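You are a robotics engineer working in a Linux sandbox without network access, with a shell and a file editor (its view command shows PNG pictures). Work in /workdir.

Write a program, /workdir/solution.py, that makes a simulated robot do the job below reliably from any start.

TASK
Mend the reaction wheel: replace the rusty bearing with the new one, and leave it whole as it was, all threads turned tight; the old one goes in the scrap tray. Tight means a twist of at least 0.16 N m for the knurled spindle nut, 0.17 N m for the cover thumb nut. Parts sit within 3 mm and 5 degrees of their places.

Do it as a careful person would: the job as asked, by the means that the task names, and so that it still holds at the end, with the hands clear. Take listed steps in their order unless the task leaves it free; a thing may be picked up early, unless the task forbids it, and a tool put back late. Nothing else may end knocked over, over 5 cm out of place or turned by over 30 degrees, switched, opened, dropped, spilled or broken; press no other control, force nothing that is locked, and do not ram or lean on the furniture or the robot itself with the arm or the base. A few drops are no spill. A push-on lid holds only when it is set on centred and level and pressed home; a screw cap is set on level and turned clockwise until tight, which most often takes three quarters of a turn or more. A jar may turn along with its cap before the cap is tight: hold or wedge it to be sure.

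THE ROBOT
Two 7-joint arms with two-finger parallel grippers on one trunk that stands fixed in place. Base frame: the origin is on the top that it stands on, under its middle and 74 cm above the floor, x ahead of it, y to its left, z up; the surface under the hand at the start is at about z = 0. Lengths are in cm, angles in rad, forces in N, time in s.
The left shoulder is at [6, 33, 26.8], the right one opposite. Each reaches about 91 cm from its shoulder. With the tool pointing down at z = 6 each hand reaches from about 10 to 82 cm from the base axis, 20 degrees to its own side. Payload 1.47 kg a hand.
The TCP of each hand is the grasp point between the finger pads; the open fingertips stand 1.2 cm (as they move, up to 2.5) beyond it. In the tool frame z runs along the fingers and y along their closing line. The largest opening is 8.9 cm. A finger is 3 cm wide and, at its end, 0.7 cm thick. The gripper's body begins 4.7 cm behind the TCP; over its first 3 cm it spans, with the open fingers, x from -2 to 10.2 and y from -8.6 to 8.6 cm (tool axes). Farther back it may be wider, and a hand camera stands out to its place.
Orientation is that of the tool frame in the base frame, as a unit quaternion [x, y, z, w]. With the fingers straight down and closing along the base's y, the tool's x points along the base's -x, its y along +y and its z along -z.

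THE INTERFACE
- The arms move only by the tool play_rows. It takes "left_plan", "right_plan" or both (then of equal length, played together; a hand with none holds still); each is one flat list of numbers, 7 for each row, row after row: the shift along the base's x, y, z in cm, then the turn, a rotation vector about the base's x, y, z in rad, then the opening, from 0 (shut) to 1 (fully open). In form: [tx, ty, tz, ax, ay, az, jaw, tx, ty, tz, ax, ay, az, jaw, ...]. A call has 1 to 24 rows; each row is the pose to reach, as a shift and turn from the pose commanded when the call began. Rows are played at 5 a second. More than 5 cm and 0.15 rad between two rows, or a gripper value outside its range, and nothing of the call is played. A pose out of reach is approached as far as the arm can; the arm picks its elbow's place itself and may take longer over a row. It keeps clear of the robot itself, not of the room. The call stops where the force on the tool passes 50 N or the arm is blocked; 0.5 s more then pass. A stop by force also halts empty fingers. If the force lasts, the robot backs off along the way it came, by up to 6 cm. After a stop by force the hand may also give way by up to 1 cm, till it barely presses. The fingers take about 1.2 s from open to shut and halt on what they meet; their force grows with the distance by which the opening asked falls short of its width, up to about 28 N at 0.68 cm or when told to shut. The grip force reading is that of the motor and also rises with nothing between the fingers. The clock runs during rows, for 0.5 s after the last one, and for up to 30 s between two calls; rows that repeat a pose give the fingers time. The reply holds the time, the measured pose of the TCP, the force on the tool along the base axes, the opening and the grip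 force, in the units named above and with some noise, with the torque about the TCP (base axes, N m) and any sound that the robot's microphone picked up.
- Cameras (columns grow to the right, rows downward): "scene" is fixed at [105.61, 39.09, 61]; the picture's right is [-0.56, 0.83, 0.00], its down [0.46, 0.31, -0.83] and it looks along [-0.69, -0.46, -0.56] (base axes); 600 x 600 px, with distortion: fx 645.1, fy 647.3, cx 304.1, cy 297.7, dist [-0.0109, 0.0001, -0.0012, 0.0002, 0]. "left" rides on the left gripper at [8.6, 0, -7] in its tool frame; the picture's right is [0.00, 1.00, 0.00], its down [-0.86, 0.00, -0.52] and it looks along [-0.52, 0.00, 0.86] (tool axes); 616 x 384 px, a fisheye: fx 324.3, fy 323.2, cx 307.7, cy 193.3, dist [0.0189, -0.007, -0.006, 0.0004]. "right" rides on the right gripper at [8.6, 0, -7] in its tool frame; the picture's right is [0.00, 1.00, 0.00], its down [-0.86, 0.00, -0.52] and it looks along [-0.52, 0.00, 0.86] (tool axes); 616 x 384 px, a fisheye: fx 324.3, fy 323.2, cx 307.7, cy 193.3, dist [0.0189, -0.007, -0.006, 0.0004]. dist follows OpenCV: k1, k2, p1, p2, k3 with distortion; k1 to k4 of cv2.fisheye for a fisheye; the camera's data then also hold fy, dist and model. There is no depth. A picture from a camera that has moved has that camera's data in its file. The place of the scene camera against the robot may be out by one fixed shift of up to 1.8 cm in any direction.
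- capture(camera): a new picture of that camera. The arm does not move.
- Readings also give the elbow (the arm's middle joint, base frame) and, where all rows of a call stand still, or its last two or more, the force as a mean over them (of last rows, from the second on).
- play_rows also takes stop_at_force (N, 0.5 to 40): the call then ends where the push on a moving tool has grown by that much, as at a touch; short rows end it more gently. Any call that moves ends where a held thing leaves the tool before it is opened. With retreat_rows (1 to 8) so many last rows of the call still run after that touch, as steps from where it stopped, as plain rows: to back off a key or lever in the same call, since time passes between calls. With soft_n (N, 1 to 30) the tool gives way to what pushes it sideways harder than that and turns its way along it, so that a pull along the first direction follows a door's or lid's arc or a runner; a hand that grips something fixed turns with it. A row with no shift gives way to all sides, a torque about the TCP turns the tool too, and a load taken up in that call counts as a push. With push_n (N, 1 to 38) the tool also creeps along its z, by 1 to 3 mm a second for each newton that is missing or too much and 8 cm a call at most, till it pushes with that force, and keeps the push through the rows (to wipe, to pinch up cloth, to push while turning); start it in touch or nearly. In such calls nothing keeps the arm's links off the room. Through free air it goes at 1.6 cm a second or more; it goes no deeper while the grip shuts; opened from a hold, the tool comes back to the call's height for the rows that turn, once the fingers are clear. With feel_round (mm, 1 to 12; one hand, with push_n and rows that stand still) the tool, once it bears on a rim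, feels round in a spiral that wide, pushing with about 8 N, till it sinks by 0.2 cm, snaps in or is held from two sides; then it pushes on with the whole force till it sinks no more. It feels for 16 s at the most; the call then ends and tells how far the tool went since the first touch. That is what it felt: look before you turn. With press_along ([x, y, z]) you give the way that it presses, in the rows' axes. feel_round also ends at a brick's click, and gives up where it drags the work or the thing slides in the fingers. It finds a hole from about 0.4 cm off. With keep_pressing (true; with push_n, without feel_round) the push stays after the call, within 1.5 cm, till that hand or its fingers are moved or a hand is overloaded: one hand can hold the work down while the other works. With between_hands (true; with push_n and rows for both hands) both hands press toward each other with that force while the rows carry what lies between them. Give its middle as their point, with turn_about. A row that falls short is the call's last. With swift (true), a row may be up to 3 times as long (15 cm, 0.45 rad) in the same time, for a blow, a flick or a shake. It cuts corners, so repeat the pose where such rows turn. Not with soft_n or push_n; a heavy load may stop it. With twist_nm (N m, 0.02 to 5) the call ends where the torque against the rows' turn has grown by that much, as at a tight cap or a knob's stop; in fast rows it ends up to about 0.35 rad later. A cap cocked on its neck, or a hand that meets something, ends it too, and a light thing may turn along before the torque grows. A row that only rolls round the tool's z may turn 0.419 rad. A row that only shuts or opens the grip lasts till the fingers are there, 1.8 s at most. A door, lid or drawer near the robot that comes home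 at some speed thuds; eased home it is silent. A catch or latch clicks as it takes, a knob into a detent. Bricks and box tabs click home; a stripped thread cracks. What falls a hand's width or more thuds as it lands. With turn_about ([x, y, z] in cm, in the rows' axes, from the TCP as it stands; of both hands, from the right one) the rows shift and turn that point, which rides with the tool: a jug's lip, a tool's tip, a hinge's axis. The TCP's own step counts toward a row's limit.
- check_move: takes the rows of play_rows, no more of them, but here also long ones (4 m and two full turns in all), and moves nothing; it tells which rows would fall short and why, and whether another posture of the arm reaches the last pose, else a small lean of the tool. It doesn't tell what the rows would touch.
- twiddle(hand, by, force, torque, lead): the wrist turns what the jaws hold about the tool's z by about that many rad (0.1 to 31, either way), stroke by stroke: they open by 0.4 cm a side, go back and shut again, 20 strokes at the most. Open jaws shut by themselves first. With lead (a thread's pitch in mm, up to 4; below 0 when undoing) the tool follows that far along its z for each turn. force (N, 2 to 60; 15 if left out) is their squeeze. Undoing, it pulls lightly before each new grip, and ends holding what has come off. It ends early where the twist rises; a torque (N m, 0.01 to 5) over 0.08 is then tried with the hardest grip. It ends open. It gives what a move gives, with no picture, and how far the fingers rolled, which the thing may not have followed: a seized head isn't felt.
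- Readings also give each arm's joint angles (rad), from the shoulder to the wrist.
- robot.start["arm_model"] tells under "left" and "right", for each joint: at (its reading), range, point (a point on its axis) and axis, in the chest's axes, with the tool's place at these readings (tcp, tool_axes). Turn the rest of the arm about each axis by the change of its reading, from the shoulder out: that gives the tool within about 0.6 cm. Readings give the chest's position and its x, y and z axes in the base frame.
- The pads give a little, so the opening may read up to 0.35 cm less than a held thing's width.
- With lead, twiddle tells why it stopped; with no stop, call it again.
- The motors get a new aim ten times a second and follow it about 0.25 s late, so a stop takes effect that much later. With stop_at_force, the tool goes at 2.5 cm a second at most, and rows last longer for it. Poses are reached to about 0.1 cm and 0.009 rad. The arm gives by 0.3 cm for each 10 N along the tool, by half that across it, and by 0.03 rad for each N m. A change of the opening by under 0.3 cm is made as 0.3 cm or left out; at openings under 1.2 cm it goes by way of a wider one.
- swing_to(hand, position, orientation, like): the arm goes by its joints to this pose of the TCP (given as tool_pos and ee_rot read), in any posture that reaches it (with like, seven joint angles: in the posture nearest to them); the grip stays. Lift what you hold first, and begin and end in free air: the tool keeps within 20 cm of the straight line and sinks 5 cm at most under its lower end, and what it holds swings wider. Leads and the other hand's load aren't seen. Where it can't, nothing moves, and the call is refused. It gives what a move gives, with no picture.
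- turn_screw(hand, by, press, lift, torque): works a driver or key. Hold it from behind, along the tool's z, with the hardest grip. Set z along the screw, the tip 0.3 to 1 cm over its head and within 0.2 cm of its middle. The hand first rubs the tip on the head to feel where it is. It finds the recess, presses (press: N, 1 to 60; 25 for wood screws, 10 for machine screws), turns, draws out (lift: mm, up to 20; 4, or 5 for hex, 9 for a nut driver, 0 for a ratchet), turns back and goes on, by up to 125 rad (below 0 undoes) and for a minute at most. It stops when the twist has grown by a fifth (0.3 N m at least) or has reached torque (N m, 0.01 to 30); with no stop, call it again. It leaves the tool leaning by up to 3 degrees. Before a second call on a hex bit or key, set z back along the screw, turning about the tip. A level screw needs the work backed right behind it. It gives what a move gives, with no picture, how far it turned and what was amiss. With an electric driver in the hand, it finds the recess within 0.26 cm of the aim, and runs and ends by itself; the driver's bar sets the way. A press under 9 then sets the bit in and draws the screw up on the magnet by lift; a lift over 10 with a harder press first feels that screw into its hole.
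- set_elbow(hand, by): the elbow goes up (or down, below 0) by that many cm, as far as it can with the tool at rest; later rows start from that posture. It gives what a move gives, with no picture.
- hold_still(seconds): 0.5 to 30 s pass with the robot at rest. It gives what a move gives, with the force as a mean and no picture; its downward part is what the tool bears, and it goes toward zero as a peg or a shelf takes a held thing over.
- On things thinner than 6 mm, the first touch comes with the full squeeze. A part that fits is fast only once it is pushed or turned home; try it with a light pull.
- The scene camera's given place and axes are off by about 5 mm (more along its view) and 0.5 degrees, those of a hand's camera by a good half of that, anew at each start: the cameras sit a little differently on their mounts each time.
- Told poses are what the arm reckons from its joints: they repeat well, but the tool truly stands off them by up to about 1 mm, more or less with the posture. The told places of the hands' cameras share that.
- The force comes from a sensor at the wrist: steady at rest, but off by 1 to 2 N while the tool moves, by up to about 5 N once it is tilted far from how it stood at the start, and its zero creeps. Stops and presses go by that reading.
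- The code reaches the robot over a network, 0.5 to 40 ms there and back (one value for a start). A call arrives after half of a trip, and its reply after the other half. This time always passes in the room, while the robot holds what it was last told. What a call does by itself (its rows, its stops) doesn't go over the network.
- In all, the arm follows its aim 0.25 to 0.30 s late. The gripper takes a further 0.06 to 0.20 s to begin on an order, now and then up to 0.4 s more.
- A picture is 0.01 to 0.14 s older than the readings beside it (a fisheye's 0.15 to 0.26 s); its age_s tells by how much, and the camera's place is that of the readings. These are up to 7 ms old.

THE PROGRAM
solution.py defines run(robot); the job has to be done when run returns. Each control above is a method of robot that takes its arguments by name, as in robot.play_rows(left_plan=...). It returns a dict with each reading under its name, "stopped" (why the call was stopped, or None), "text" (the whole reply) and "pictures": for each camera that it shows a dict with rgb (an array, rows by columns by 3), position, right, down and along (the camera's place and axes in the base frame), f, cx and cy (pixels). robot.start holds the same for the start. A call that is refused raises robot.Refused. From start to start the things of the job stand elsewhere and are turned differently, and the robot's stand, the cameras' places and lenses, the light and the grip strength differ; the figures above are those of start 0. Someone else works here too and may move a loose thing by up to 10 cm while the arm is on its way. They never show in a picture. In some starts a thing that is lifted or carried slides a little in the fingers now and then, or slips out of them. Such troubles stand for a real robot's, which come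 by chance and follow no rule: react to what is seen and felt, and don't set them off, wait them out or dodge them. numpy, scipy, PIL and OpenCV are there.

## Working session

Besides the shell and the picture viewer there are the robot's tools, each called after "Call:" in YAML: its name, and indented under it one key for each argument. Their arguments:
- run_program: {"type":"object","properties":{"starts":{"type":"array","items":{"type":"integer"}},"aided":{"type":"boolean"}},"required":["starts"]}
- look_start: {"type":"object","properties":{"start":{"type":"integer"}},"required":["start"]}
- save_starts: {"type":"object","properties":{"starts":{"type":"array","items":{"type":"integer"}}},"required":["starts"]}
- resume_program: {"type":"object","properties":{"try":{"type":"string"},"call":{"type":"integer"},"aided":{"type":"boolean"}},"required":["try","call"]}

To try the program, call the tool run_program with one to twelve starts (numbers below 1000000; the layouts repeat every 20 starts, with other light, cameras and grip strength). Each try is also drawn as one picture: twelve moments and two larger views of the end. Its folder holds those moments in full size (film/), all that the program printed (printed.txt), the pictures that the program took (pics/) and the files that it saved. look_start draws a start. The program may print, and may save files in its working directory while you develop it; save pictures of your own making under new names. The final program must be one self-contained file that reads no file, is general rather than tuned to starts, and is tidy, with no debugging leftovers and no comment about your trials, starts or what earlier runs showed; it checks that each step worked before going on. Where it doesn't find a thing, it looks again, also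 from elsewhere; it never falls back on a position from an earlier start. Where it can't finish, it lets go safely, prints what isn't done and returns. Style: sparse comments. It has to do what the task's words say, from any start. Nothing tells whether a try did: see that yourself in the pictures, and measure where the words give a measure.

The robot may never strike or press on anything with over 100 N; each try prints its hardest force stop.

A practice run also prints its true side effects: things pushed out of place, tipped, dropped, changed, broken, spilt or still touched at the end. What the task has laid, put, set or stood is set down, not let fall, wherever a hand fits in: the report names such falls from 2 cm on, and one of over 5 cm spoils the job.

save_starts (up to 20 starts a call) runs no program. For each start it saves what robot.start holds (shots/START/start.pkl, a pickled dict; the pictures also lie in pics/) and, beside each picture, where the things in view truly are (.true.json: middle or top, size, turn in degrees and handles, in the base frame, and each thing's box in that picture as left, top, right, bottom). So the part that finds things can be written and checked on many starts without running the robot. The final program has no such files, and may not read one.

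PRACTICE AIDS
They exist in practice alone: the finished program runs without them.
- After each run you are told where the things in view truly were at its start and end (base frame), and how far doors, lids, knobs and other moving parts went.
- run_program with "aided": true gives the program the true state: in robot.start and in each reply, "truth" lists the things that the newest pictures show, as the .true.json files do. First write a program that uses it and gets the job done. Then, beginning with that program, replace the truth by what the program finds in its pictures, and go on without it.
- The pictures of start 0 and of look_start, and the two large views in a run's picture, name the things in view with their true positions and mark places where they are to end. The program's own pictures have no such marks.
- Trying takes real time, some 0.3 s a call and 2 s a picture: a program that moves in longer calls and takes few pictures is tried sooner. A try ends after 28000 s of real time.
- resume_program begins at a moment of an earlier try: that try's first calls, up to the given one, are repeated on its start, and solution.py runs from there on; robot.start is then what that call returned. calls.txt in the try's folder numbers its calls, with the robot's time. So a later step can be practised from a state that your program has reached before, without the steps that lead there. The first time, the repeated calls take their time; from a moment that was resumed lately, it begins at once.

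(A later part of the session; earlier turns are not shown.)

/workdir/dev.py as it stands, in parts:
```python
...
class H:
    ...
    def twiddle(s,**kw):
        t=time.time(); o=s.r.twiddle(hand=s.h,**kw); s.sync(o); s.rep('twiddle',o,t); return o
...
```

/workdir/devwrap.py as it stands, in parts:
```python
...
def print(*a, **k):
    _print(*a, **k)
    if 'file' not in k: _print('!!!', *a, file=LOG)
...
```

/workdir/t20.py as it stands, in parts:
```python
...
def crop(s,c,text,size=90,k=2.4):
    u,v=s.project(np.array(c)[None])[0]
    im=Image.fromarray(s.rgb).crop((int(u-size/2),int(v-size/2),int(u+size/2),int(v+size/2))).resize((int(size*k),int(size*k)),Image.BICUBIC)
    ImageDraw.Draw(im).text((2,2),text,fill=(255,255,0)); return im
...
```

View /workdir/runs/079_start607/film.png

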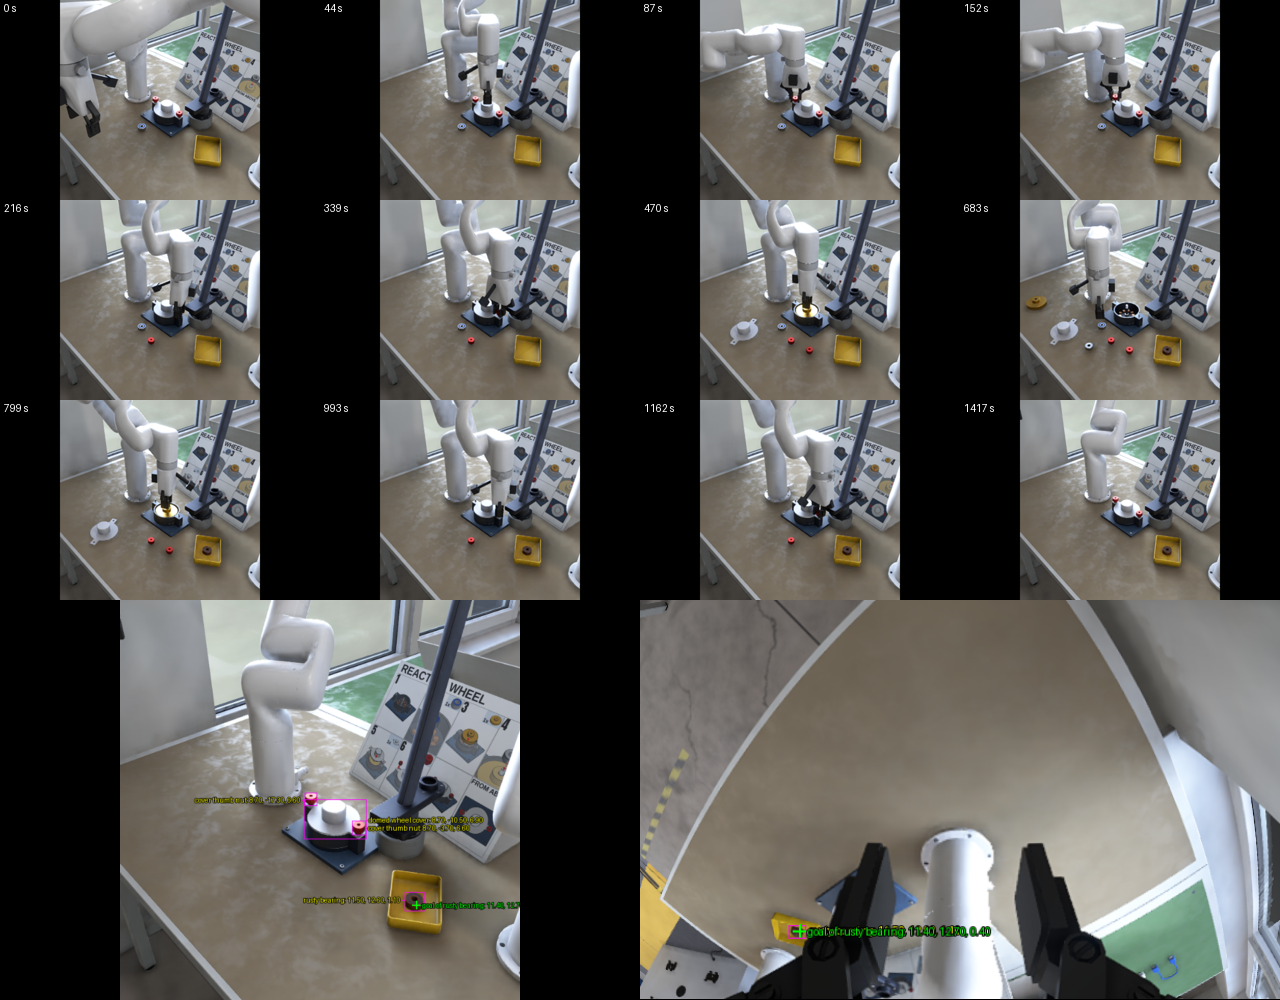

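View /workdir/runs/079_start578/film.png

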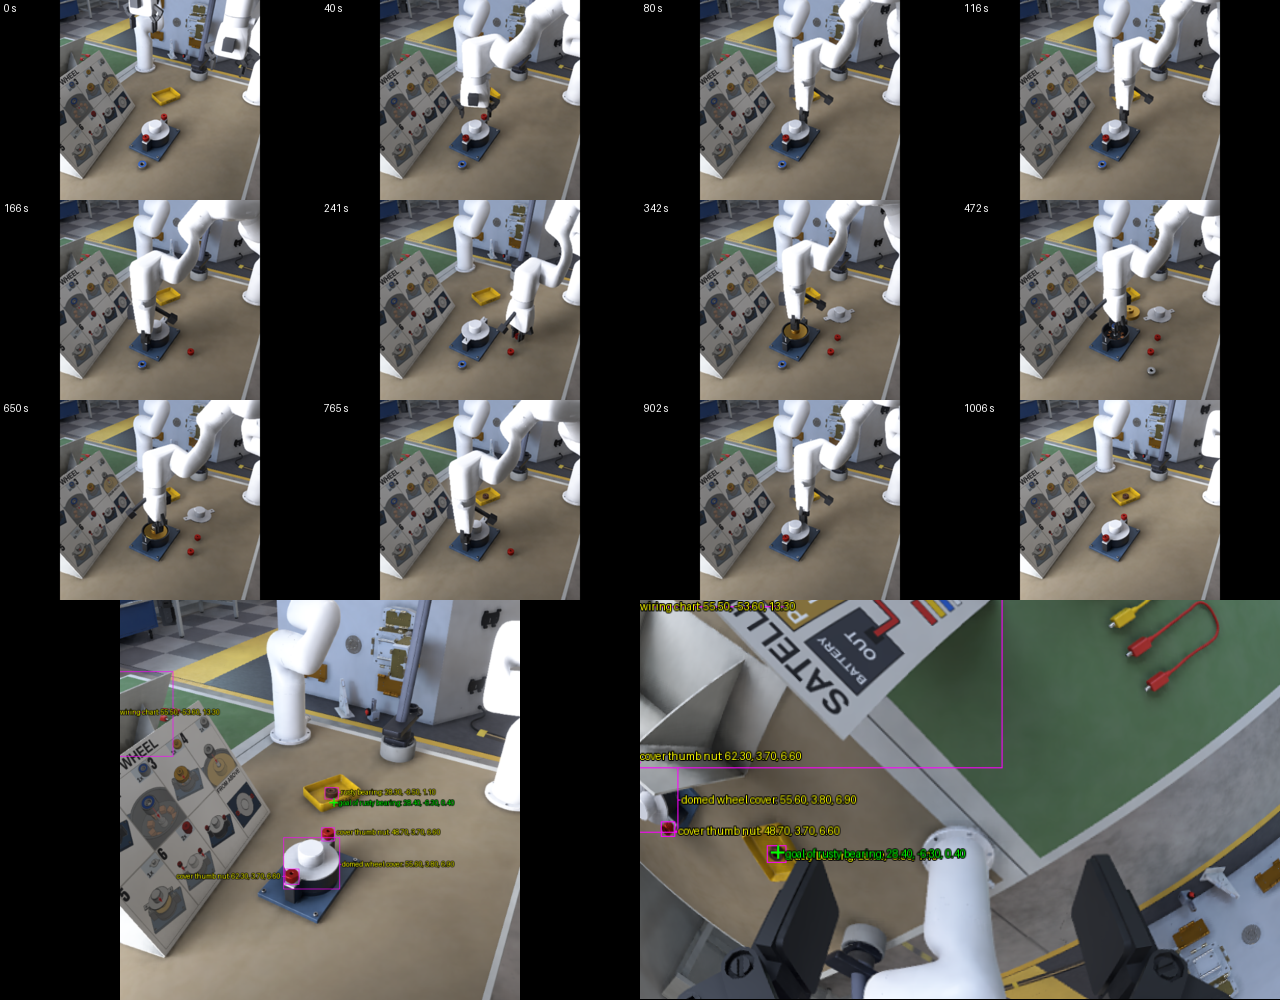

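```bash
cd /workdir && cat > solution.py <<'EOF'
def show(tag, r):
    print(tag, "| stopped:", r["stopped"], "| rolled:", r.get("fingers rolled"), "| pos", r["right_tool_pos"],
          "| rot", r["right_ee_rot"], "| width", r["right_grip_width"], "| torque", r["right_wrist_torque"])


def rows(shift, n, jaw):
    plan = []
    for i in range(1, n + 1):
        plan += [s * i / n for s in shift] + [0, 0, 0, jaw]
    return plan


def test(robot, tag):
    for torque in (0.18, 0.22):
        r = robot.twiddle(hand="right", by=0.3, force=60, torque=torque, lead=1.0)
        show(f"{tag} torque {torque}", r)
    return r


def run(robot):
    show("last call of the try", robot.start)
    r = test(robot, "nut by the stand")
    x, y, z = r["right_tool_pos"]
    jaw = 3.6 / 8.9
    show("open", robot.play_rows(right_plan=rows([0, 0, 0], 2, jaw)))
    show("up", robot.play_rows(right_plan=rows([0, 0, 6], 6, jaw)))
    show("over", robot.play_rows(right_plan=rows([0, -13.6, 0], 8, jaw)))
    show("down", robot.play_rows(right_plan=rows([0, 0, -6], 12, jaw), stop_at_force=8))
    test(robot, "other nut")
    show("open", robot.play_rows(right_plan=rows([0, 0, 0], 2, jaw)))
    show("up", robot.play_rows(right_plan=rows([0, 0, 8], 6, jaw)))
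EOF
```

```text
(no output)
```

Call:
resume_program:
  try: "079_start607"
  call: 834

```text
start 607: the program ran to its end; ended at 1462 s after 10 calls; force stops 0; side effects: none; picture: runs/080_start607/film.png
truly, at the start (base frame, cm): new bearing middle [20.0, -13.2, 0.7], turned -2.0 degrees; domed wheel cover middle [8.7, -10.5, 6.9], turned 90.0 degrees; cover thumb nut middle [8.7, -17.3, 6.6], turned 90.0 degrees; cover thumb nut middle [8.7, -3.7, 6.6], turned 90.0 degrees; scrap top [11.4, 12.7, 0.4], turned -145.0 degrees
truly, at the end (base frame, cm): new bearing middle [8.7, -10.5, 3.7], turned 162.0 degrees; domed wheel cover middle [8.7, -10.5, 6.9], turned 90.0 degrees; cover thumb nut middle [8.7, -17.3, 6.6], turned -136.0 degrees; cover thumb nut middle [8.7, -3.7, 6.6], turned 107.0 degrees; rusty bearing middle [11.5, 12.6, 1.1], turned 152.0 degrees; scrap top [11.4, 12.7, 0.4], turned -145.0 degrees; leaflet middle [-19.1, -4.0, 13.3], turned 83.0 degrees; scrap tray middle [11.4, 12.7, 1.3], turned -145.0 degrees
last call of the try | stopped: the twist at the wrist rose to the torque asked for | rolled: 0.0 | pos [8.74, -3.72, 8.57] | rot [0.979, -0.203, 0.001, -0.001] | width 3.64 | torque [-0.11, 0.01, 0.01]
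nut by the stand torque 0.18 | stopped: the twist at the wrist rose to the torque asked for | rolled: 0.0 | pos [8.76, -3.73, 8.52] | rot [0.976, -0.216, 0.001, -0.002] | width 3.52 | torque [-0.13, 0.01, 0.01]
nut by the stand torque 0.22 | stopped: the twist at the wrist rose to the torque asked for | rolled: 0.0 | pos [8.77, -3.74, 8.45] | rot [0.97, -0.242, 0.001, -0.001] | width 3.52 | torque [-0.12, 0.04, 0.01]
open | stopped: None | rolled: None | pos [8.77, -3.74, 8.45] | rot [0.97, -0.242, 0.001, -0.001] | width 3.52 | torque [-0.12, 0.04, 0.01]
up | stopped: None | rolled: None | pos [8.73, -3.73, 14.47] | rot [0.97, -0.242, 0.001, -0.001] | width 3.52 | torque [-0.12, 0.04, 0.0]
over | stopped: None | rolled: None | pos [8.74, -17.35, 14.39] | rot [0.97, -0.242, 0.001, -0.002] | width 3.52 | torque [-0.13, 0.04, 0.01]
down | stopped: None | rolled: None | pos [8.76, -17.34, 8.46] | rot [0.97, -0.243, 0.001, -0.001] | width 3.52 | torque [-0.12, 0.0, 0.01]
other nut torque 0.18 | stopped: None | rolled: 0.297 | pos [8.74, -17.32, 8.41] | rot [0.99, 0.14, 0.0, 0.001] | width 3.56 | torque [-0.13, 0.01, 0.01]
other nut torque 0.22 | stopped: None | rolled: 0.297 | pos [8.69, -17.3, 8.4] | rot [1.0, -0.01, 0.001, 0.0] | width 3.6 | torque [-0.14, 0.04, 0.0]
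open | stopped: None | rolled: None | pos [8.69, -17.3, 8.4] | rot [1.0, -0.01, 0.001, 0.0] | width 3.6 | torque [-0.13, 0.04, 0.0]
up | stopped: None | rolled: None | pos [8.66, -17.3, 16.44] | rot [1.0, -0.01, 0.001, -0.001] | width 3.6 | torque [-0.13, 0.03, 0.0]
```

```bash
cd /workdir && cp cand_077.py solution.py
```

```text
(no output)
```

```bash
cd /workdir && cat > solution.py <<'EOF'
import math


def show(tag, r):
    q = r["right_ee_rot"]
    print(tag, "| stopped:", r["stopped"], "| pos", r["right_tool_pos"], "| yaw %.1f" % math.degrees(2 * math.atan2(q[1], q[0])),
          "| width", r["right_grip_width"], "| grip", r["right_gripper_force"], "| torque", r["right_wrist_torque"],
          "| j7", r["right_joint angles"][6])


def rows(shift, turn, n, jaw):
    plan = []
    for i in range(1, n + 1):
        plan += [s * i / n for s in shift] + [0, 0, turn * i / n, jaw]
    return plan


def run(robot):
    jaw = 3.6 / 8.9
    show("up", robot.play_rows(right_plan=rows([0, 0, 6], 0, 6, jaw)))
    show("over", robot.play_rows(right_plan=rows([0, -13.6, 0], 1.0, 10, jaw)))
    show("down", robot.play_rows(right_plan=rows([0, 0, -6], 0, 12, jaw), stop_at_force=8))
    show("shut", robot.play_rows(right_plan=rows([0, 0, 0], 0, 3, 0)))
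    for _ in range(14):
        r = robot.play_rows(right_plan=rows([0, 0, 0], -0.02, 1, 0))
        show("turn", r)
        if abs(r["right_wrist_torque"][2]) > 0.2:
            break
    show("open", robot.play_rows(right_plan=rows([0, 0, 0], 0, 2, jaw)))
    show("up", robot.play_rows(right_plan=rows([0, 0, 8], 0, 6, jaw)))
EOF
```

```text
(no output)
```

Call:
resume_program:
  try: "079_start607"
  call: 834

```text
start 607: the program ran to its end; ended at 1421 s after 10 calls; force stops 0; side effects: none; picture: runs/081_start607/film.png
truly, at the start (base frame, cm): new bearing middle [20.0, -13.2, 0.7], turned -2.0 degrees; domed wheel cover middle [8.7, -10.5, 6.9], turned 90.0 degrees; cover thumb nut middle [8.7, -17.3, 6.6], turned 90.0 degrees; cover thumb nut middle [8.7, -3.7, 6.6], turned 90.0 degrees; scrap top [11.4, 12.7, 0.4], turned -145.0 degrees
truly, at the end (base frame, cm): domed wheel cover middle [8.7, -10.5, 6.9], turned 90.0 degrees; cover thumb nut middle [8.7, -17.3, 6.6], turned -130.0 degrees; cover thumb nut middle [8.7, -3.7, 6.6], turned 111.0 degrees; rusty bearing middle [11.5, 12.6, 1.1], turned 152.0 degrees; scrap top [11.4, 12.7, 0.4], turned -145.0 degrees; leaflet middle [-19.1, -4.0, 13.3], turned 83.0 degrees; scrap tray middle [11.4, 12.7, 1.3], turned -145.0 degrees
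up | stopped: None | pos [8.78, -3.76, 14.59] | yaw -23.4 | width 3.64 | grip 0.1 | torque [-0.12, 0.02, 0.0] | j7 1.684
over | stopped: None | pos [8.72, -17.29, 14.54] | yaw 33.9 | width 3.64 | grip 0.0 | torque [-0.12, 0.02, 0.0] | j7 0.764
down | stopped: None | pos [8.75, -17.31, 8.6] | yaw 33.8 | width 3.64 | grip 0.1 | torque [-0.13, 0.02, 0.0] | j7 1.583
shut | stopped: None | pos [8.75, -17.32, 8.6] | yaw 33.9 | width 2.36 | grip 28.1 | torque [-0.09, 0.05, -0.09] | j7 1.581
turn | stopped: None | pos [8.75, -17.31, 8.6] | yaw 33.2 | width 2.36 | grip 28.2 | torque [0.13, 0.11, -0.06] | j7 1.592
turn | stopped: None | pos [8.75, -17.31, 8.6] | yaw 31.9 | width 2.36 | grip 27.5 | torque [0.1, 0.07, -0.01] | j7 1.611
turn | stopped: None | pos [8.75, -17.31, 8.59] | yaw 31.0 | width 2.36 | grip 27.8 | torque [0.05, 0.09, 0.04] | j7 1.634
turn | stopped: None | pos [8.75, -17.32, 8.59] | yaw 29.8 | width 2.36 | grip 27.8 | torque [-0.11, -0.01, 0.28] | j7 1.651
open | stopped: None | pos [8.76, -17.32, 8.59] | yaw 29.3 | width 3.52 | grip 0.1 | torque [-0.12, 0.01, 0.0] | j7 1.66
up | stopped: None | pos [8.71, -17.32, 16.62] | yaw 29.3 | width 3.56 | grip 0.0 | torque [-0.11, 0.04, 0.0] | j7 1.77
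```

```bash
cd /workdir && cp solution.py probe_torque.py && cp cand_077.py solution.py
```

```text
(no output)
```

```bash
cd /workdir && sed 's/range(14)/range(3)/' probe_torque.py > solution.py
```

```text
(no output)
```

Call:
resume_program:
  try: "079_start607"
  call: 834

```text
start 607: the program ran to its end; ended at 1420 s after 9 calls; force stops 0; side effects: none; picture: runs/082_start607/film.png
truly, at the start (base frame, cm): new bearing middle [20.0, -13.2, 0.7], turned -2.0 degrees; domed wheel cover middle [8.7, -10.5, 6.9], turned 90.0 degrees; cover thumb nut middle [8.7, -17.3, 6.6], turned 90.0 degrees; cover thumb nut middle [8.7, -3.7, 6.6], turned 90.0 degrees; scrap top [11.4, 12.7, 0.4], turned -145.0 degrees
truly, at the end (base frame, cm): domed wheel cover middle [8.7, -10.5, 6.9], turned 90.0 degrees; cover thumb nut middle [8.7, -17.3, 6.6], turned -130.0 degrees; cover thumb nut middle [8.7, -3.7, 6.6], turned 111.0 degrees; rusty bearing middle [11.5, 12.6, 1.1], turned 152.0 degrees; scrap top [11.4, 12.7, 0.4], turned -145.0 degrees; leaflet middle [-19.1, -4.0, 13.3], turned 83.0 degrees; scrap tray middle [11.4, 12.7, 1.3], turned -145.0 degrees
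up | stopped: None | pos [8.78, -3.76, 14.59] | yaw -23.4 | width 3.64 | grip 0.1 | torque [-0.12, 0.02, 0.0] | j7 1.684
over | stopped: None | pos [8.72, -17.29, 14.54] | yaw 33.9 | width 3.64 | grip 0.0 | torque [-0.12, 0.02, 0.0] | j7 0.764
down | stopped: None | pos [8.75, -17.31, 8.6] | yaw 33.8 | width 3.64 | grip 0.1 | torque [-0.13, 0.02, 0.0] | j7 1.583
shut | stopped: None | pos [8.75, -17.32, 8.6] | yaw 33.9 | width 2.36 | grip 28.1 | torque [-0.09, 0.05, -0.09] | j7 1.581
turn | stopped: None | pos [8.75, -17.31, 8.6] | yaw 33.2 | width 2.36 | grip 28.2 | torque [0.13, 0.11, -0.06] | j7 1.592
turn | stopped: None | pos [8.75, -17.31, 8.6] | yaw 31.9 | width 2.36 | grip 27.5 | torque [0.1, 0.07, -0.01] | j7 1.611
turn | stopped: None | pos [8.75, -17.31, 8.59] | yaw 31.0 | width 2.36 | grip 27.8 | torque [0.05, 0.09, 0.04] | j7 1.634
open | stopped: None | pos [8.76, -17.31, 8.59] | yaw 30.5 | width 3.56 | grip 0.0 | torque [-0.1, 0.03, 0.0] | j7 1.642
up | stopped: None | pos [8.69, -17.35, 16.63] | yaw 30.6 | width 3.56 | grip 0.1 | torque [-0.14, 0.04, 0.01] | j7 1.749
```

```bash
cd /workdir && sed 's/range(14)/range(16)/; s/> 0.2:/> 0.6:/' probe_torque.py > solution.py
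```

```text
(no output)
```

Call:
resume_program:
  try: "079_start607"
  call: 834

```text
start 607: the program ran to its end; ended at 1432 s after 22 calls; force stops 0; side effects: none; picture: runs/083_start607/film.png
truly, at the start (base frame, cm): new bearing middle [20.0, -13.2, 0.7], turned -2.0 degrees; domed wheel cover middle [8.7, -10.5, 6.9], turned 90.0 degrees; cover thumb nut middle [8.7, -17.3, 6.6], turned 90.0 degrees; cover thumb nut middle [8.7, -3.7, 6.6], turned 90.0 degrees; scrap top [11.4, 12.7, 0.4], turned -145.0 degrees
truly, at the end (base frame, cm): domed wheel cover middle [8.7, -10.5, 6.9], turned 90.0 degrees; cover thumb nut middle [8.7, -17.3, 6.6], turned -135.0 degrees; cover thumb nut middle [8.7, -3.7, 6.6], turned 111.0 degrees; rusty bearing middle [11.5, 12.6, 1.1], turned 152.0 degrees; scrap top [11.4, 12.7, 0.4], turned -145.0 degrees; leaflet middle [-19.1, -4.0, 13.3], turned 83.0 degrees; scrap tray middle [11.4, 12.7, 1.3], turned -145.0 degrees
 torque [-0.12, 0.02, 0.0] | j7 0.764
down | stopped: None | pos [8.75, -17.31, 8.6] | yaw 33.8 | width 3.64 | grip 0.1 | torque [-0.13, 0.02, 0.0] | j7 1.583
shut | stopped: None | pos [8.75, -17.32, 8.6] | yaw 33.9 | width 2.36 | grip 28.1 | torque [-0.09, 0.05, -0.09] | j7 1.581
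turn | stopped: None | pos [8.75, -17.31, 8.6] | yaw 33.2 | width 2.36 | grip 28.2 | torque [0.13, 0.11, -0.06] | j7 1.592
turn | stopped: None | pos [8.75, -17.31, 8.6] | yaw 31.9 | width 2.36 | grip 27.5 | torque [0.1, 0.07, -0.01] | j7 1.611
turn | stopped: None | pos [8.75, -17.31, 8.59] | yaw 31.0 | width 2.36 | grip 27.8 | torque [0.05, 0.09, 0.04] | j7 1.634
turn | stopped: None | pos [8.75, -17.32, 8.59] | yaw 29.8 | width 2.36 | grip 27.8 | torque [-0.11, -0.01, 0.28] | j7 1.651
turn | stopped: None | pos [8.75, -17.32, 8.58] | yaw 28.5 | width 2.36 | grip 27.9 | torque [-0.29, -0.01, 0.34] | j7 1.67
turn | stopped: None | pos [8.76, -17.31, 8.58] | yaw 27.4 | width 2.36 | grip 27.8 | torque [-0.24, -0.03, 0.34] | j7 1.693
turn | stopped: None | pos [8.75, -17.32, 8.57] | yaw 26.5 | width 2.36 | grip 27.6 | torque [-0.26, 0.03, 0.3] | j7 1.707
turn | stopped: None | pos [8.75, -17.32, 8.56] | yaw 25.3 | width 2.36 | grip 27.8 | torque [-0.23, 0.02, 0.33] | j7 1.731
turn | stopped: None | pos [8.75, -17.32, 8.55] | yaw 24.2 | width 2.36 | grip 27.9 | torque [-0.06, 0.0, 0.28] | j7 1.749
turn | stopped: None | pos [8.74, -17.33, 8.53] | yaw 23.1 | width 2.36 | grip 27.8 | torque [-0.14, 0.04, 0.26] | j7 1.768
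turn | stopped: None | pos [8.74, -17.33, 8.52] | yaw 21.9 | width 2.36 | grip 28.2 | torque [-0.13, -0.02, 0.22] | j7 1.792
turn | stopped: None | pos [8.73, -17.33, 8.51] | yaw 20.5 | width 2.36 | grip 28.6 | torque [-0.26, 0.0, 0.22] | j7 1.813
turn | stopped: None | pos [8.73, -17.33, 8.5] | yaw 19.3 | width 2.4 | grip 28.0 | torque [-0.19, -0.05, 0.27] | j7 1.84
turn | stopped: None | pos [8.72, -17.33, 8.5] | yaw 18.5 | width 2.4 | grip 27.7 | torque [-0.11, -0.01, 0.28] | j7 1.852
turn | stopped: None | pos [8.73, -17.32, 8.49] | yaw 17.1 | width 2.4 | grip 27.7 | torque [-0.08, 0.01, 0.26] | j7 1.871
turn | stopped: None | pos [8.71, -17.33, 8.49] | yaw 16.0 | width 2.4 | grip 27.6 | torque [-0.15, 0.04, 0.23] | j7 1.89
open | stopped: None | pos [8.72, -17.33, 8.57] | yaw 15.5 | width 3.56 | grip 0.1 | torque [-0.13, 0.03, 0.0] | j7 1.904
up | stopped: None | pos [8.71, -17.34, 16.55] | yaw 15.5 | width 3.56 | grip 0.1 | torque [-0.14, 0.02, 0.0] | j7 2.009
```

```bash
cd /workdir && cp cand_077.py solution.py
```

```text
(no output)
```

```bash
cd /workdir && sed 's/range(14)/range(14)/; s/> 0.2:/> 0.6:/; s/-0.02, 1, 0/0.02, 1, 0/' probe_torque.py | sed 's/"| width", r\["right_grip_width"\], "| grip", r\["right_gripper_force"\], //' > solution.py
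```

```text
(no output)
```

Call:
resume_program:
  try: "079_start607"
  call: 834

```text
start 607: the program ran to its end; ended at 1430 s after 20 calls; force stops 0; side effects: none; picture: runs/084_start607/film.png
truly, at the start (base frame, cm): new bearing middle [20.0, -13.2, 0.7], turned -2.0 degrees; domed wheel cover middle [8.7, -10.5, 6.9], turned 90.0 degrees; cover thumb nut middle [8.7, -17.3, 6.6], turned 90.0 degrees; cover thumb nut middle [8.7, -3.7, 6.6], turned 90.0 degrees; scrap top [11.4, 12.7, 0.4], turned -145.0 degrees
truly, at the end (base frame, cm): domed wheel cover middle [8.7, -10.5, 6.9], turned 90.0 degrees; cover thumb nut middle [8.7, -17.3, 6.6], turned -115.0 degrees; cover thumb nut middle [8.7, -3.7, 6.6], turned 111.0 degrees; rusty bearing middle [11.5, 12.6, 1.1], turned 152.0 degrees; scrap top [11.4, 12.7, 0.4], turned -145.0 degrees; leaflet middle [-19.1, -4.0, 13.3], turned 83.0 degrees; scrap tray middle [11.4, 12.7, 1.3], turned -145.0 degrees
up | stopped: None | pos [8.78, -3.76, 14.59] | yaw -23.4 | torque [-0.12, 0.02, 0.0] | j7 1.684
over | stopped: None | pos [8.72, -17.29, 14.54] | yaw 33.9 | torque [-0.12, 0.02, 0.0] | j7 0.764
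down | stopped: None | pos [8.75, -17.31, 8.6] | yaw 33.8 | torque [-0.13, 0.02, 0.0] | j7 1.583
shut | stopped: None | pos [8.75, -17.32, 8.6] | yaw 33.9 | torque [-0.09, 0.05, -0.09] | j7 1.581
turn | stopped: None | pos [8.74, -17.32, 8.6] | yaw 34.9 | torque [-0.32, -0.02, 0.11] | j7 1.567
turn | stopped: None | pos [8.74, -17.32, 8.59] | yaw 35.7 | torque [-0.36, -0.05, 0.15] | j7 1.553
turn | stopped: None | pos [8.74, -17.32, 8.58] | yaw 37.2 | torque [-0.04, 0.08, -0.23] | j7 1.529
turn | stopped: None | pos [8.74, -17.32, 8.58] | yaw 38.2 | torque [-0.11, 0.1, -0.23] | j7 1.513
turn | stopped: None | pos [8.73, -17.33, 8.57] | yaw 39.4 | torque [0.0, 0.1, -0.24] | j7 1.494
turn | stopped: None | pos [8.73, -17.33, 8.56] | yaw 40.6 | torque [0.01, 0.07, -0.24] | j7 1.471
turn | stopped: None | pos [8.73, -17.33, 8.55] | yaw 41.7 | torque [0.08, 0.14, -0.23] | j7 1.461
turn | stopped: None | pos [8.73, -17.34, 8.55] | yaw 43.1 | torque [-0.21, -0.04, 0.06] | j7 1.436
turn | stopped: None | pos [8.72, -17.34, 8.54] | yaw 44.0 | torque [-0.27, 0.01, 0.06] | j7 1.407
turn | stopped: None | pos [8.71, -17.35, 8.52] | yaw 45.5 | torque [-0.24, -0.11, 0.23] | j7 1.381
turn | stopped: None | pos [8.71, -17.36, 8.51] | yaw 46.5 | torque [-0.26, -0.07, 0.22] | j7 1.363
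turn | stopped: None | pos [8.71, -17.36, 8.51] | yaw 47.5 | torque [-0.04, 0.24, -0.14] | j7 1.344
turn | stopped: None | pos [8.71, -17.36, 8.5] | yaw 49.0 | torque [0.1, 0.2, -0.15] | j7 1.311
turn | stopped: None | pos [8.71, -17.36, 8.5] | yaw 50.1 | torque [-0.17, -0.12, 0.14] | j7 1.292
open | stopped: None | pos [8.77, -17.31, 8.58] | yaw 50.1 | torque [-0.11, 0.03, 0.01] | j7 1.292
up | stopped: None | pos [8.74, -17.27, 16.63] | yaw 50.1 | torque [-0.13, 0.03, 0.0] | j7 1.405
```

```bash
cd /workdir && sed 's/range(14)/range(0)/' probe_torque.py > solution.py
```

```text
(no output)
```

Call:
resume_program:
  try: "079_start607"
  call: 834

```text
start 607: the program ran to its end; ended at 1418 s after 6 calls; force stops 0; side effects: none; picture: runs/085_start607/film.png
truly, at the start (base frame, cm): new bearing middle [20.0, -13.2, 0.7], turned -2.0 degrees; domed wheel cover middle [8.7, -10.5, 6.9], turned 90.0 degrees; cover thumb nut middle [8.7, -17.3, 6.6], turned 90.0 degrees; cover thumb nut middle [8.7, -3.7, 6.6], turned 90.0 degrees; scrap top [11.4, 12.7, 0.4], turned -145.0 degrees
truly, at the end (base frame, cm): domed wheel cover middle [8.7, -10.5, 6.9], turned 90.0 degrees; cover thumb nut middle [8.7, -17.3, 6.6], turned -127.0 degrees; cover thumb nut middle [8.7, -3.7, 6.6], turned 111.0 degrees; rusty bearing middle [11.5, 12.6, 1.1], turned 152.0 degrees; scrap top [11.4, 12.7, 0.4], turned -145.0 degrees; leaflet middle [-19.1, -4.0, 13.3], turned 83.0 degrees; scrap tray middle [11.4, 12.7, 1.3], turned -145.0 degrees
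up | stopped: None | pos [8.78, -3.76, 14.59] | yaw -23.4 | width 3.64 | grip 0.1 | torque [-0.12, 0.02, 0.0] | j7 1.684
over | stopped: None | pos [8.72, -17.29, 14.54] | yaw 33.9 | width 3.64 | grip 0.0 | torque [-0.12, 0.02, 0.0] | j7 0.764
down | stopped: None | pos [8.75, -17.31, 8.6] | yaw 33.8 | width 3.64 | grip 0.1 | torque [-0.13, 0.02, 0.0] | j7 1.583
shut | stopped: None | pos [8.75, -17.32, 8.6] | yaw 33.9 | width 2.36 | grip 28.1 | torque [-0.09, 0.05, -0.09] | j7 1.581
open | stopped: None | pos [8.75, -17.31, 8.6] | yaw 34.0 | width 3.56 | grip 0.0 | torque [-0.11, 0.05, 0.0] | j7 1.583
up | stopped: None | pos [8.72, -17.33, 16.58] | yaw 34.0 | width 3.56 | grip 0.1 | torque [-0.13, 0.04, -0.01] | j7 1.689
```

```bash
cd /workdir && cp cand_077.py solution.py
```

```text
(no output)
```

```bash
cd /workdir && cmp solution.py runs/079_start607/solution.py && cmp solution.py runs/077_start560/solution.py && echo "solution.py is the tested file"; python3 -m py_compile solution.py && grep -c -i -E "truth|open\(|pickle" solution.py; for d in runs/077_start* runs/079_start*; do [ -f $d/printed.txt ] && echo "$d: $(tr '\n' '|' < $d/printed.txt)"; done; python3 - <<'EOF'
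import glob
from PIL import Image, ImageDraw
fs = sorted(glob.glob('runs/077_start*/film.png') + glob.glob('runs/079_start*/film.png'))
sheet = Image.new('RGB', (5 * 400, ((len(fs) + 4) // 5) * 400))
for i, f in enumerate(fs):
    im = Image.open(f).convert('RGB').crop((120, 600, 520, 1000))
    ImageDraw.Draw(im).text((4, 4), f.split('/')[1], fill=(255, 0, 0))
    sheet.paste(im, (i % 5 * 400, i // 5 * 400))
sheet.save('v/ends_final.png'); print(len(fs))
EOF
```

```text
solution.py is the tested file
0
runs/077_start553: the right arm fell short|The wheel is mended and the rusty bearing lies in the tray.|
runs/077_start560: The wheel is mended and the rusty bearing lies in the tray.|
runs/077_start561: the fingers missed the thumb nut|The wheel is mended and the rusty bearing lies in the tray.|
runs/077_start562: The wheel is mended and the rusty bearing lies in the tray.|
runs/077_start563: the fingers missed the spindle nut|the spindle nut does not catch its thread|The wheel is mended and the rusty bearing lies in the tray.|
runs/077_start564: the fingers missed the thumb nut|The wheel is mended and the rusty bearing lies in the tray.|
runs/077_start565: The wheel is mended and the rusty bearing lies in the tray.|
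runs/077_start566: The wheel is mended and the rusty bearing lies in the tray.|
runs/077_start568: The wheel is mended and the rusty bearing lies in the tray.|
runs/077_start569: The wheel is mended and the rusty bearing lies in the tray.|
runs/077_start570: the left arm met something|The wheel is mended and the rusty bearing lies in the tray.|
runs/077_start573: The wheel is mended and the rusty bearing lies in the tray.|
runs/079_start572: The wheel is mended and the rusty bearing lies in the tray.|
runs/079_start574: the fingers missed the cover|The wheel is mended and the rusty bearing lies in the tray.|
runs/079_start575: the fingers missed the new bearing|The wheel is mended and the rusty bearing lies in the tray.|
runs/079_start576: The wheel is mended and the rusty bearing lies in the tray.|
runs/079_start577: The wheel is mended and the rusty bearing lies in the tray.|
runs/079_start578: the flywheel slipped out of the fingers|The wheel is mended and the rusty bearing lies in the tray.|
runs/079_start579: The wheel is mended and the rusty bearing lies in the tray.|
runs/079_start607: the rusty bearing slipped out of the fingers|no clear way for the right arm to [12. 13. 13.]|no clear way for the right arm to [12. 13. 13.]|the new bearing slipped out of the fingers|The wheel is mended and the rusty bearing lies in the tray.|
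20
```

View /workdir/v/ends_final.png

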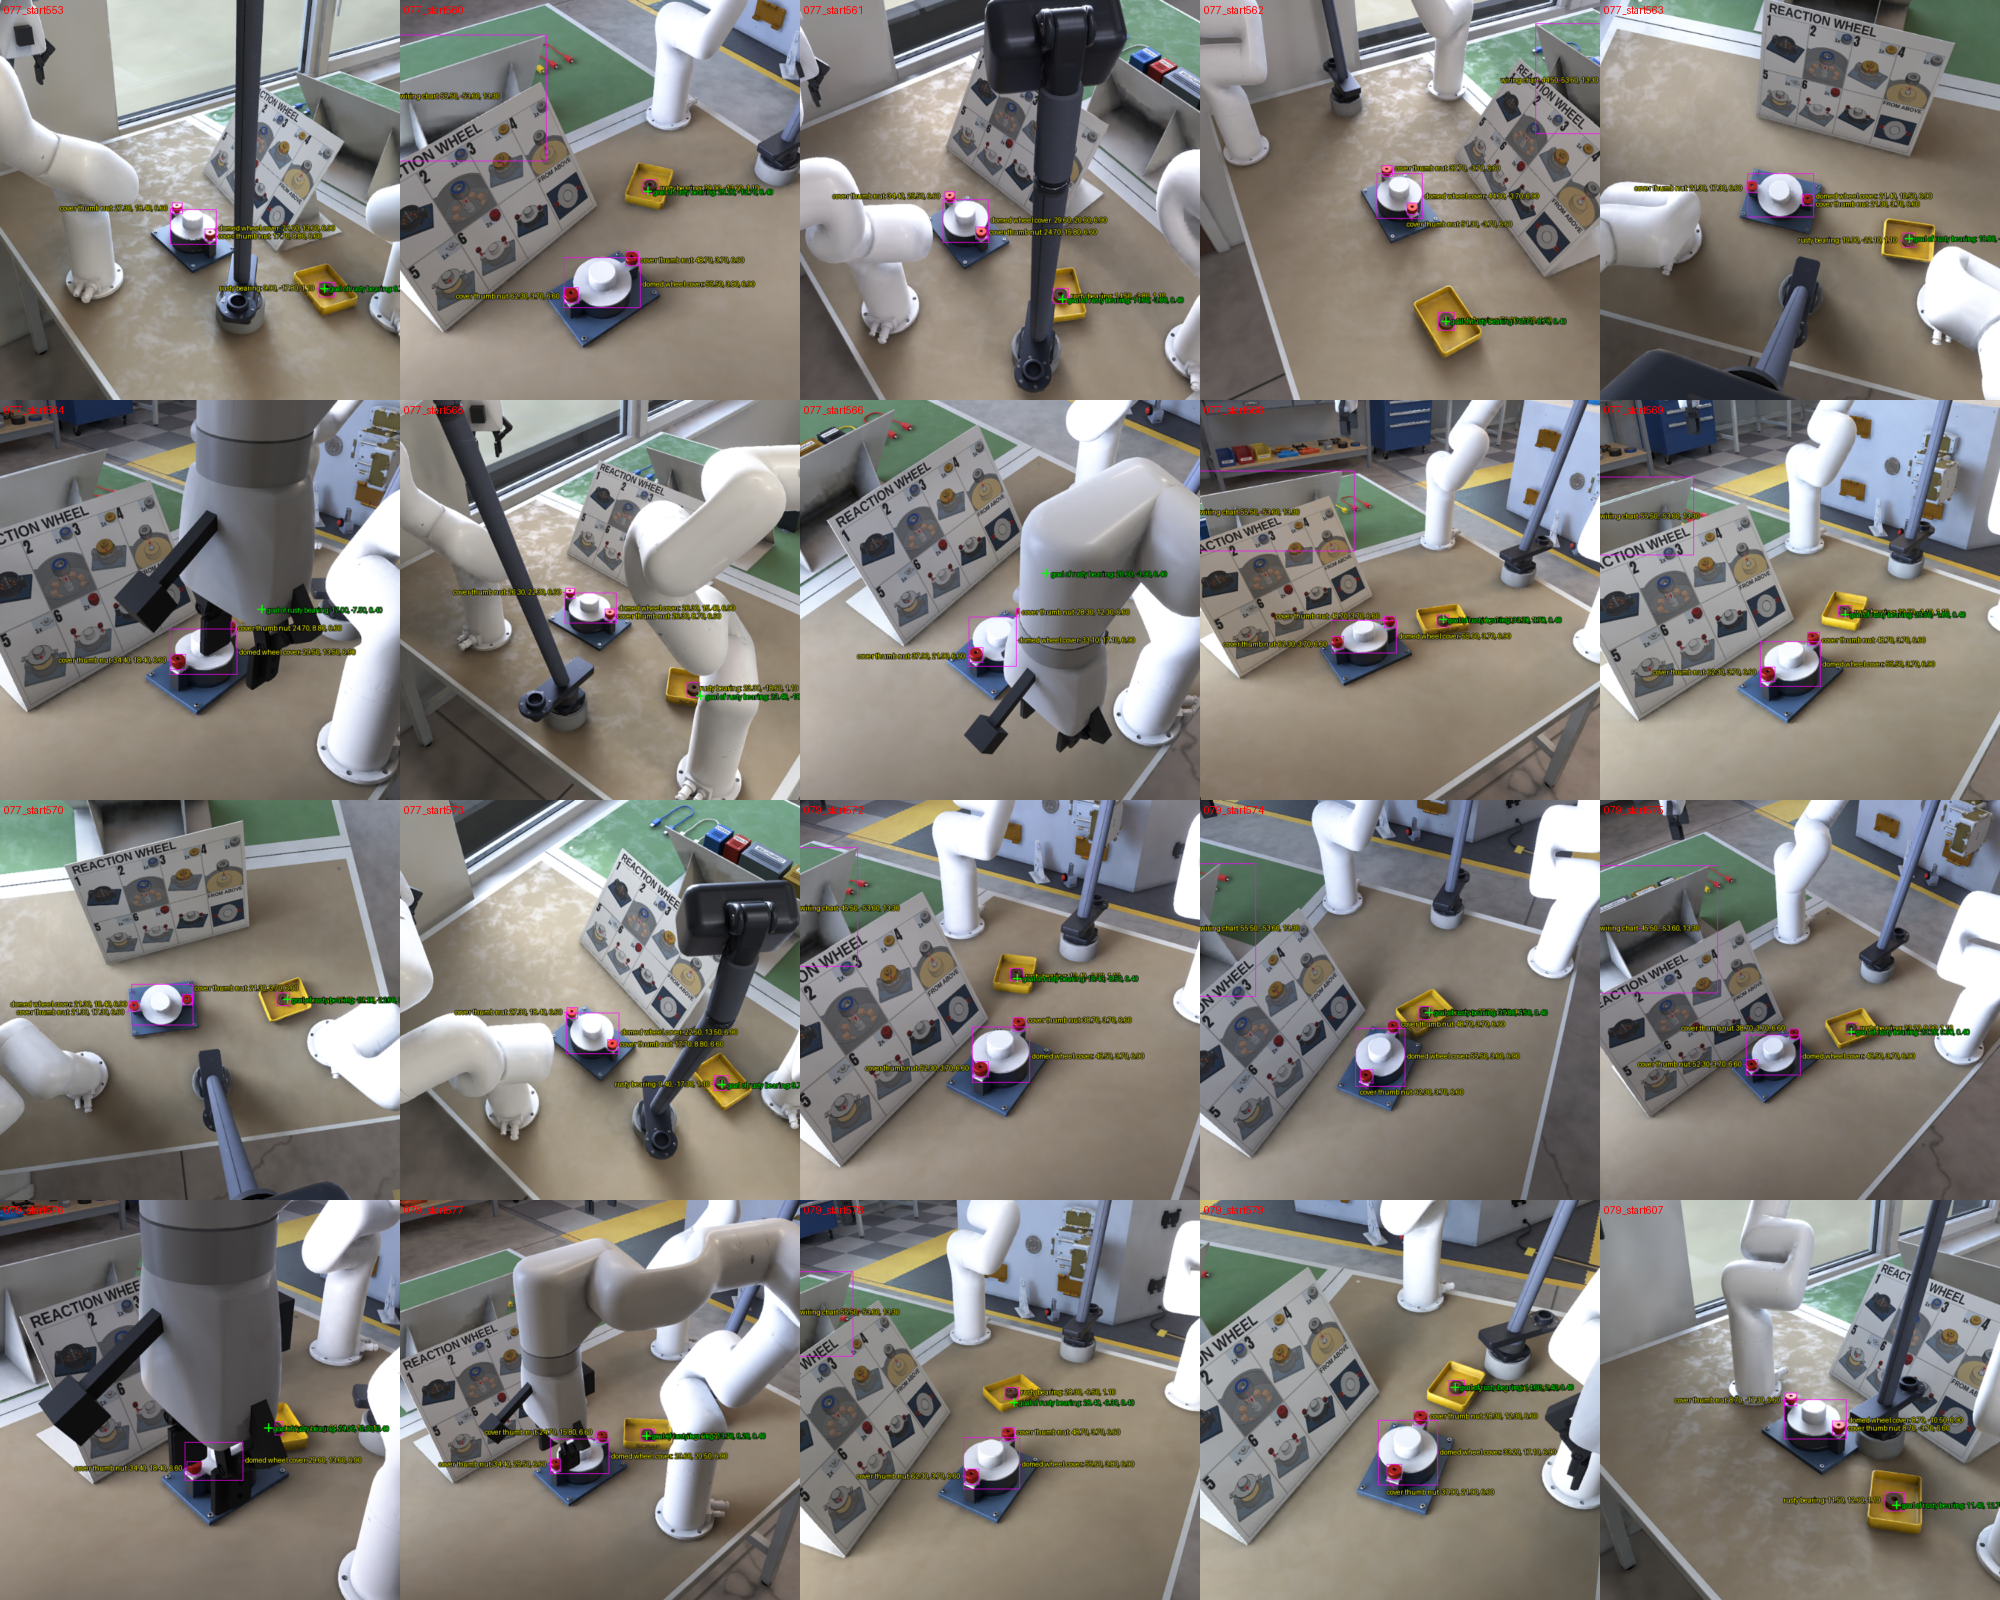

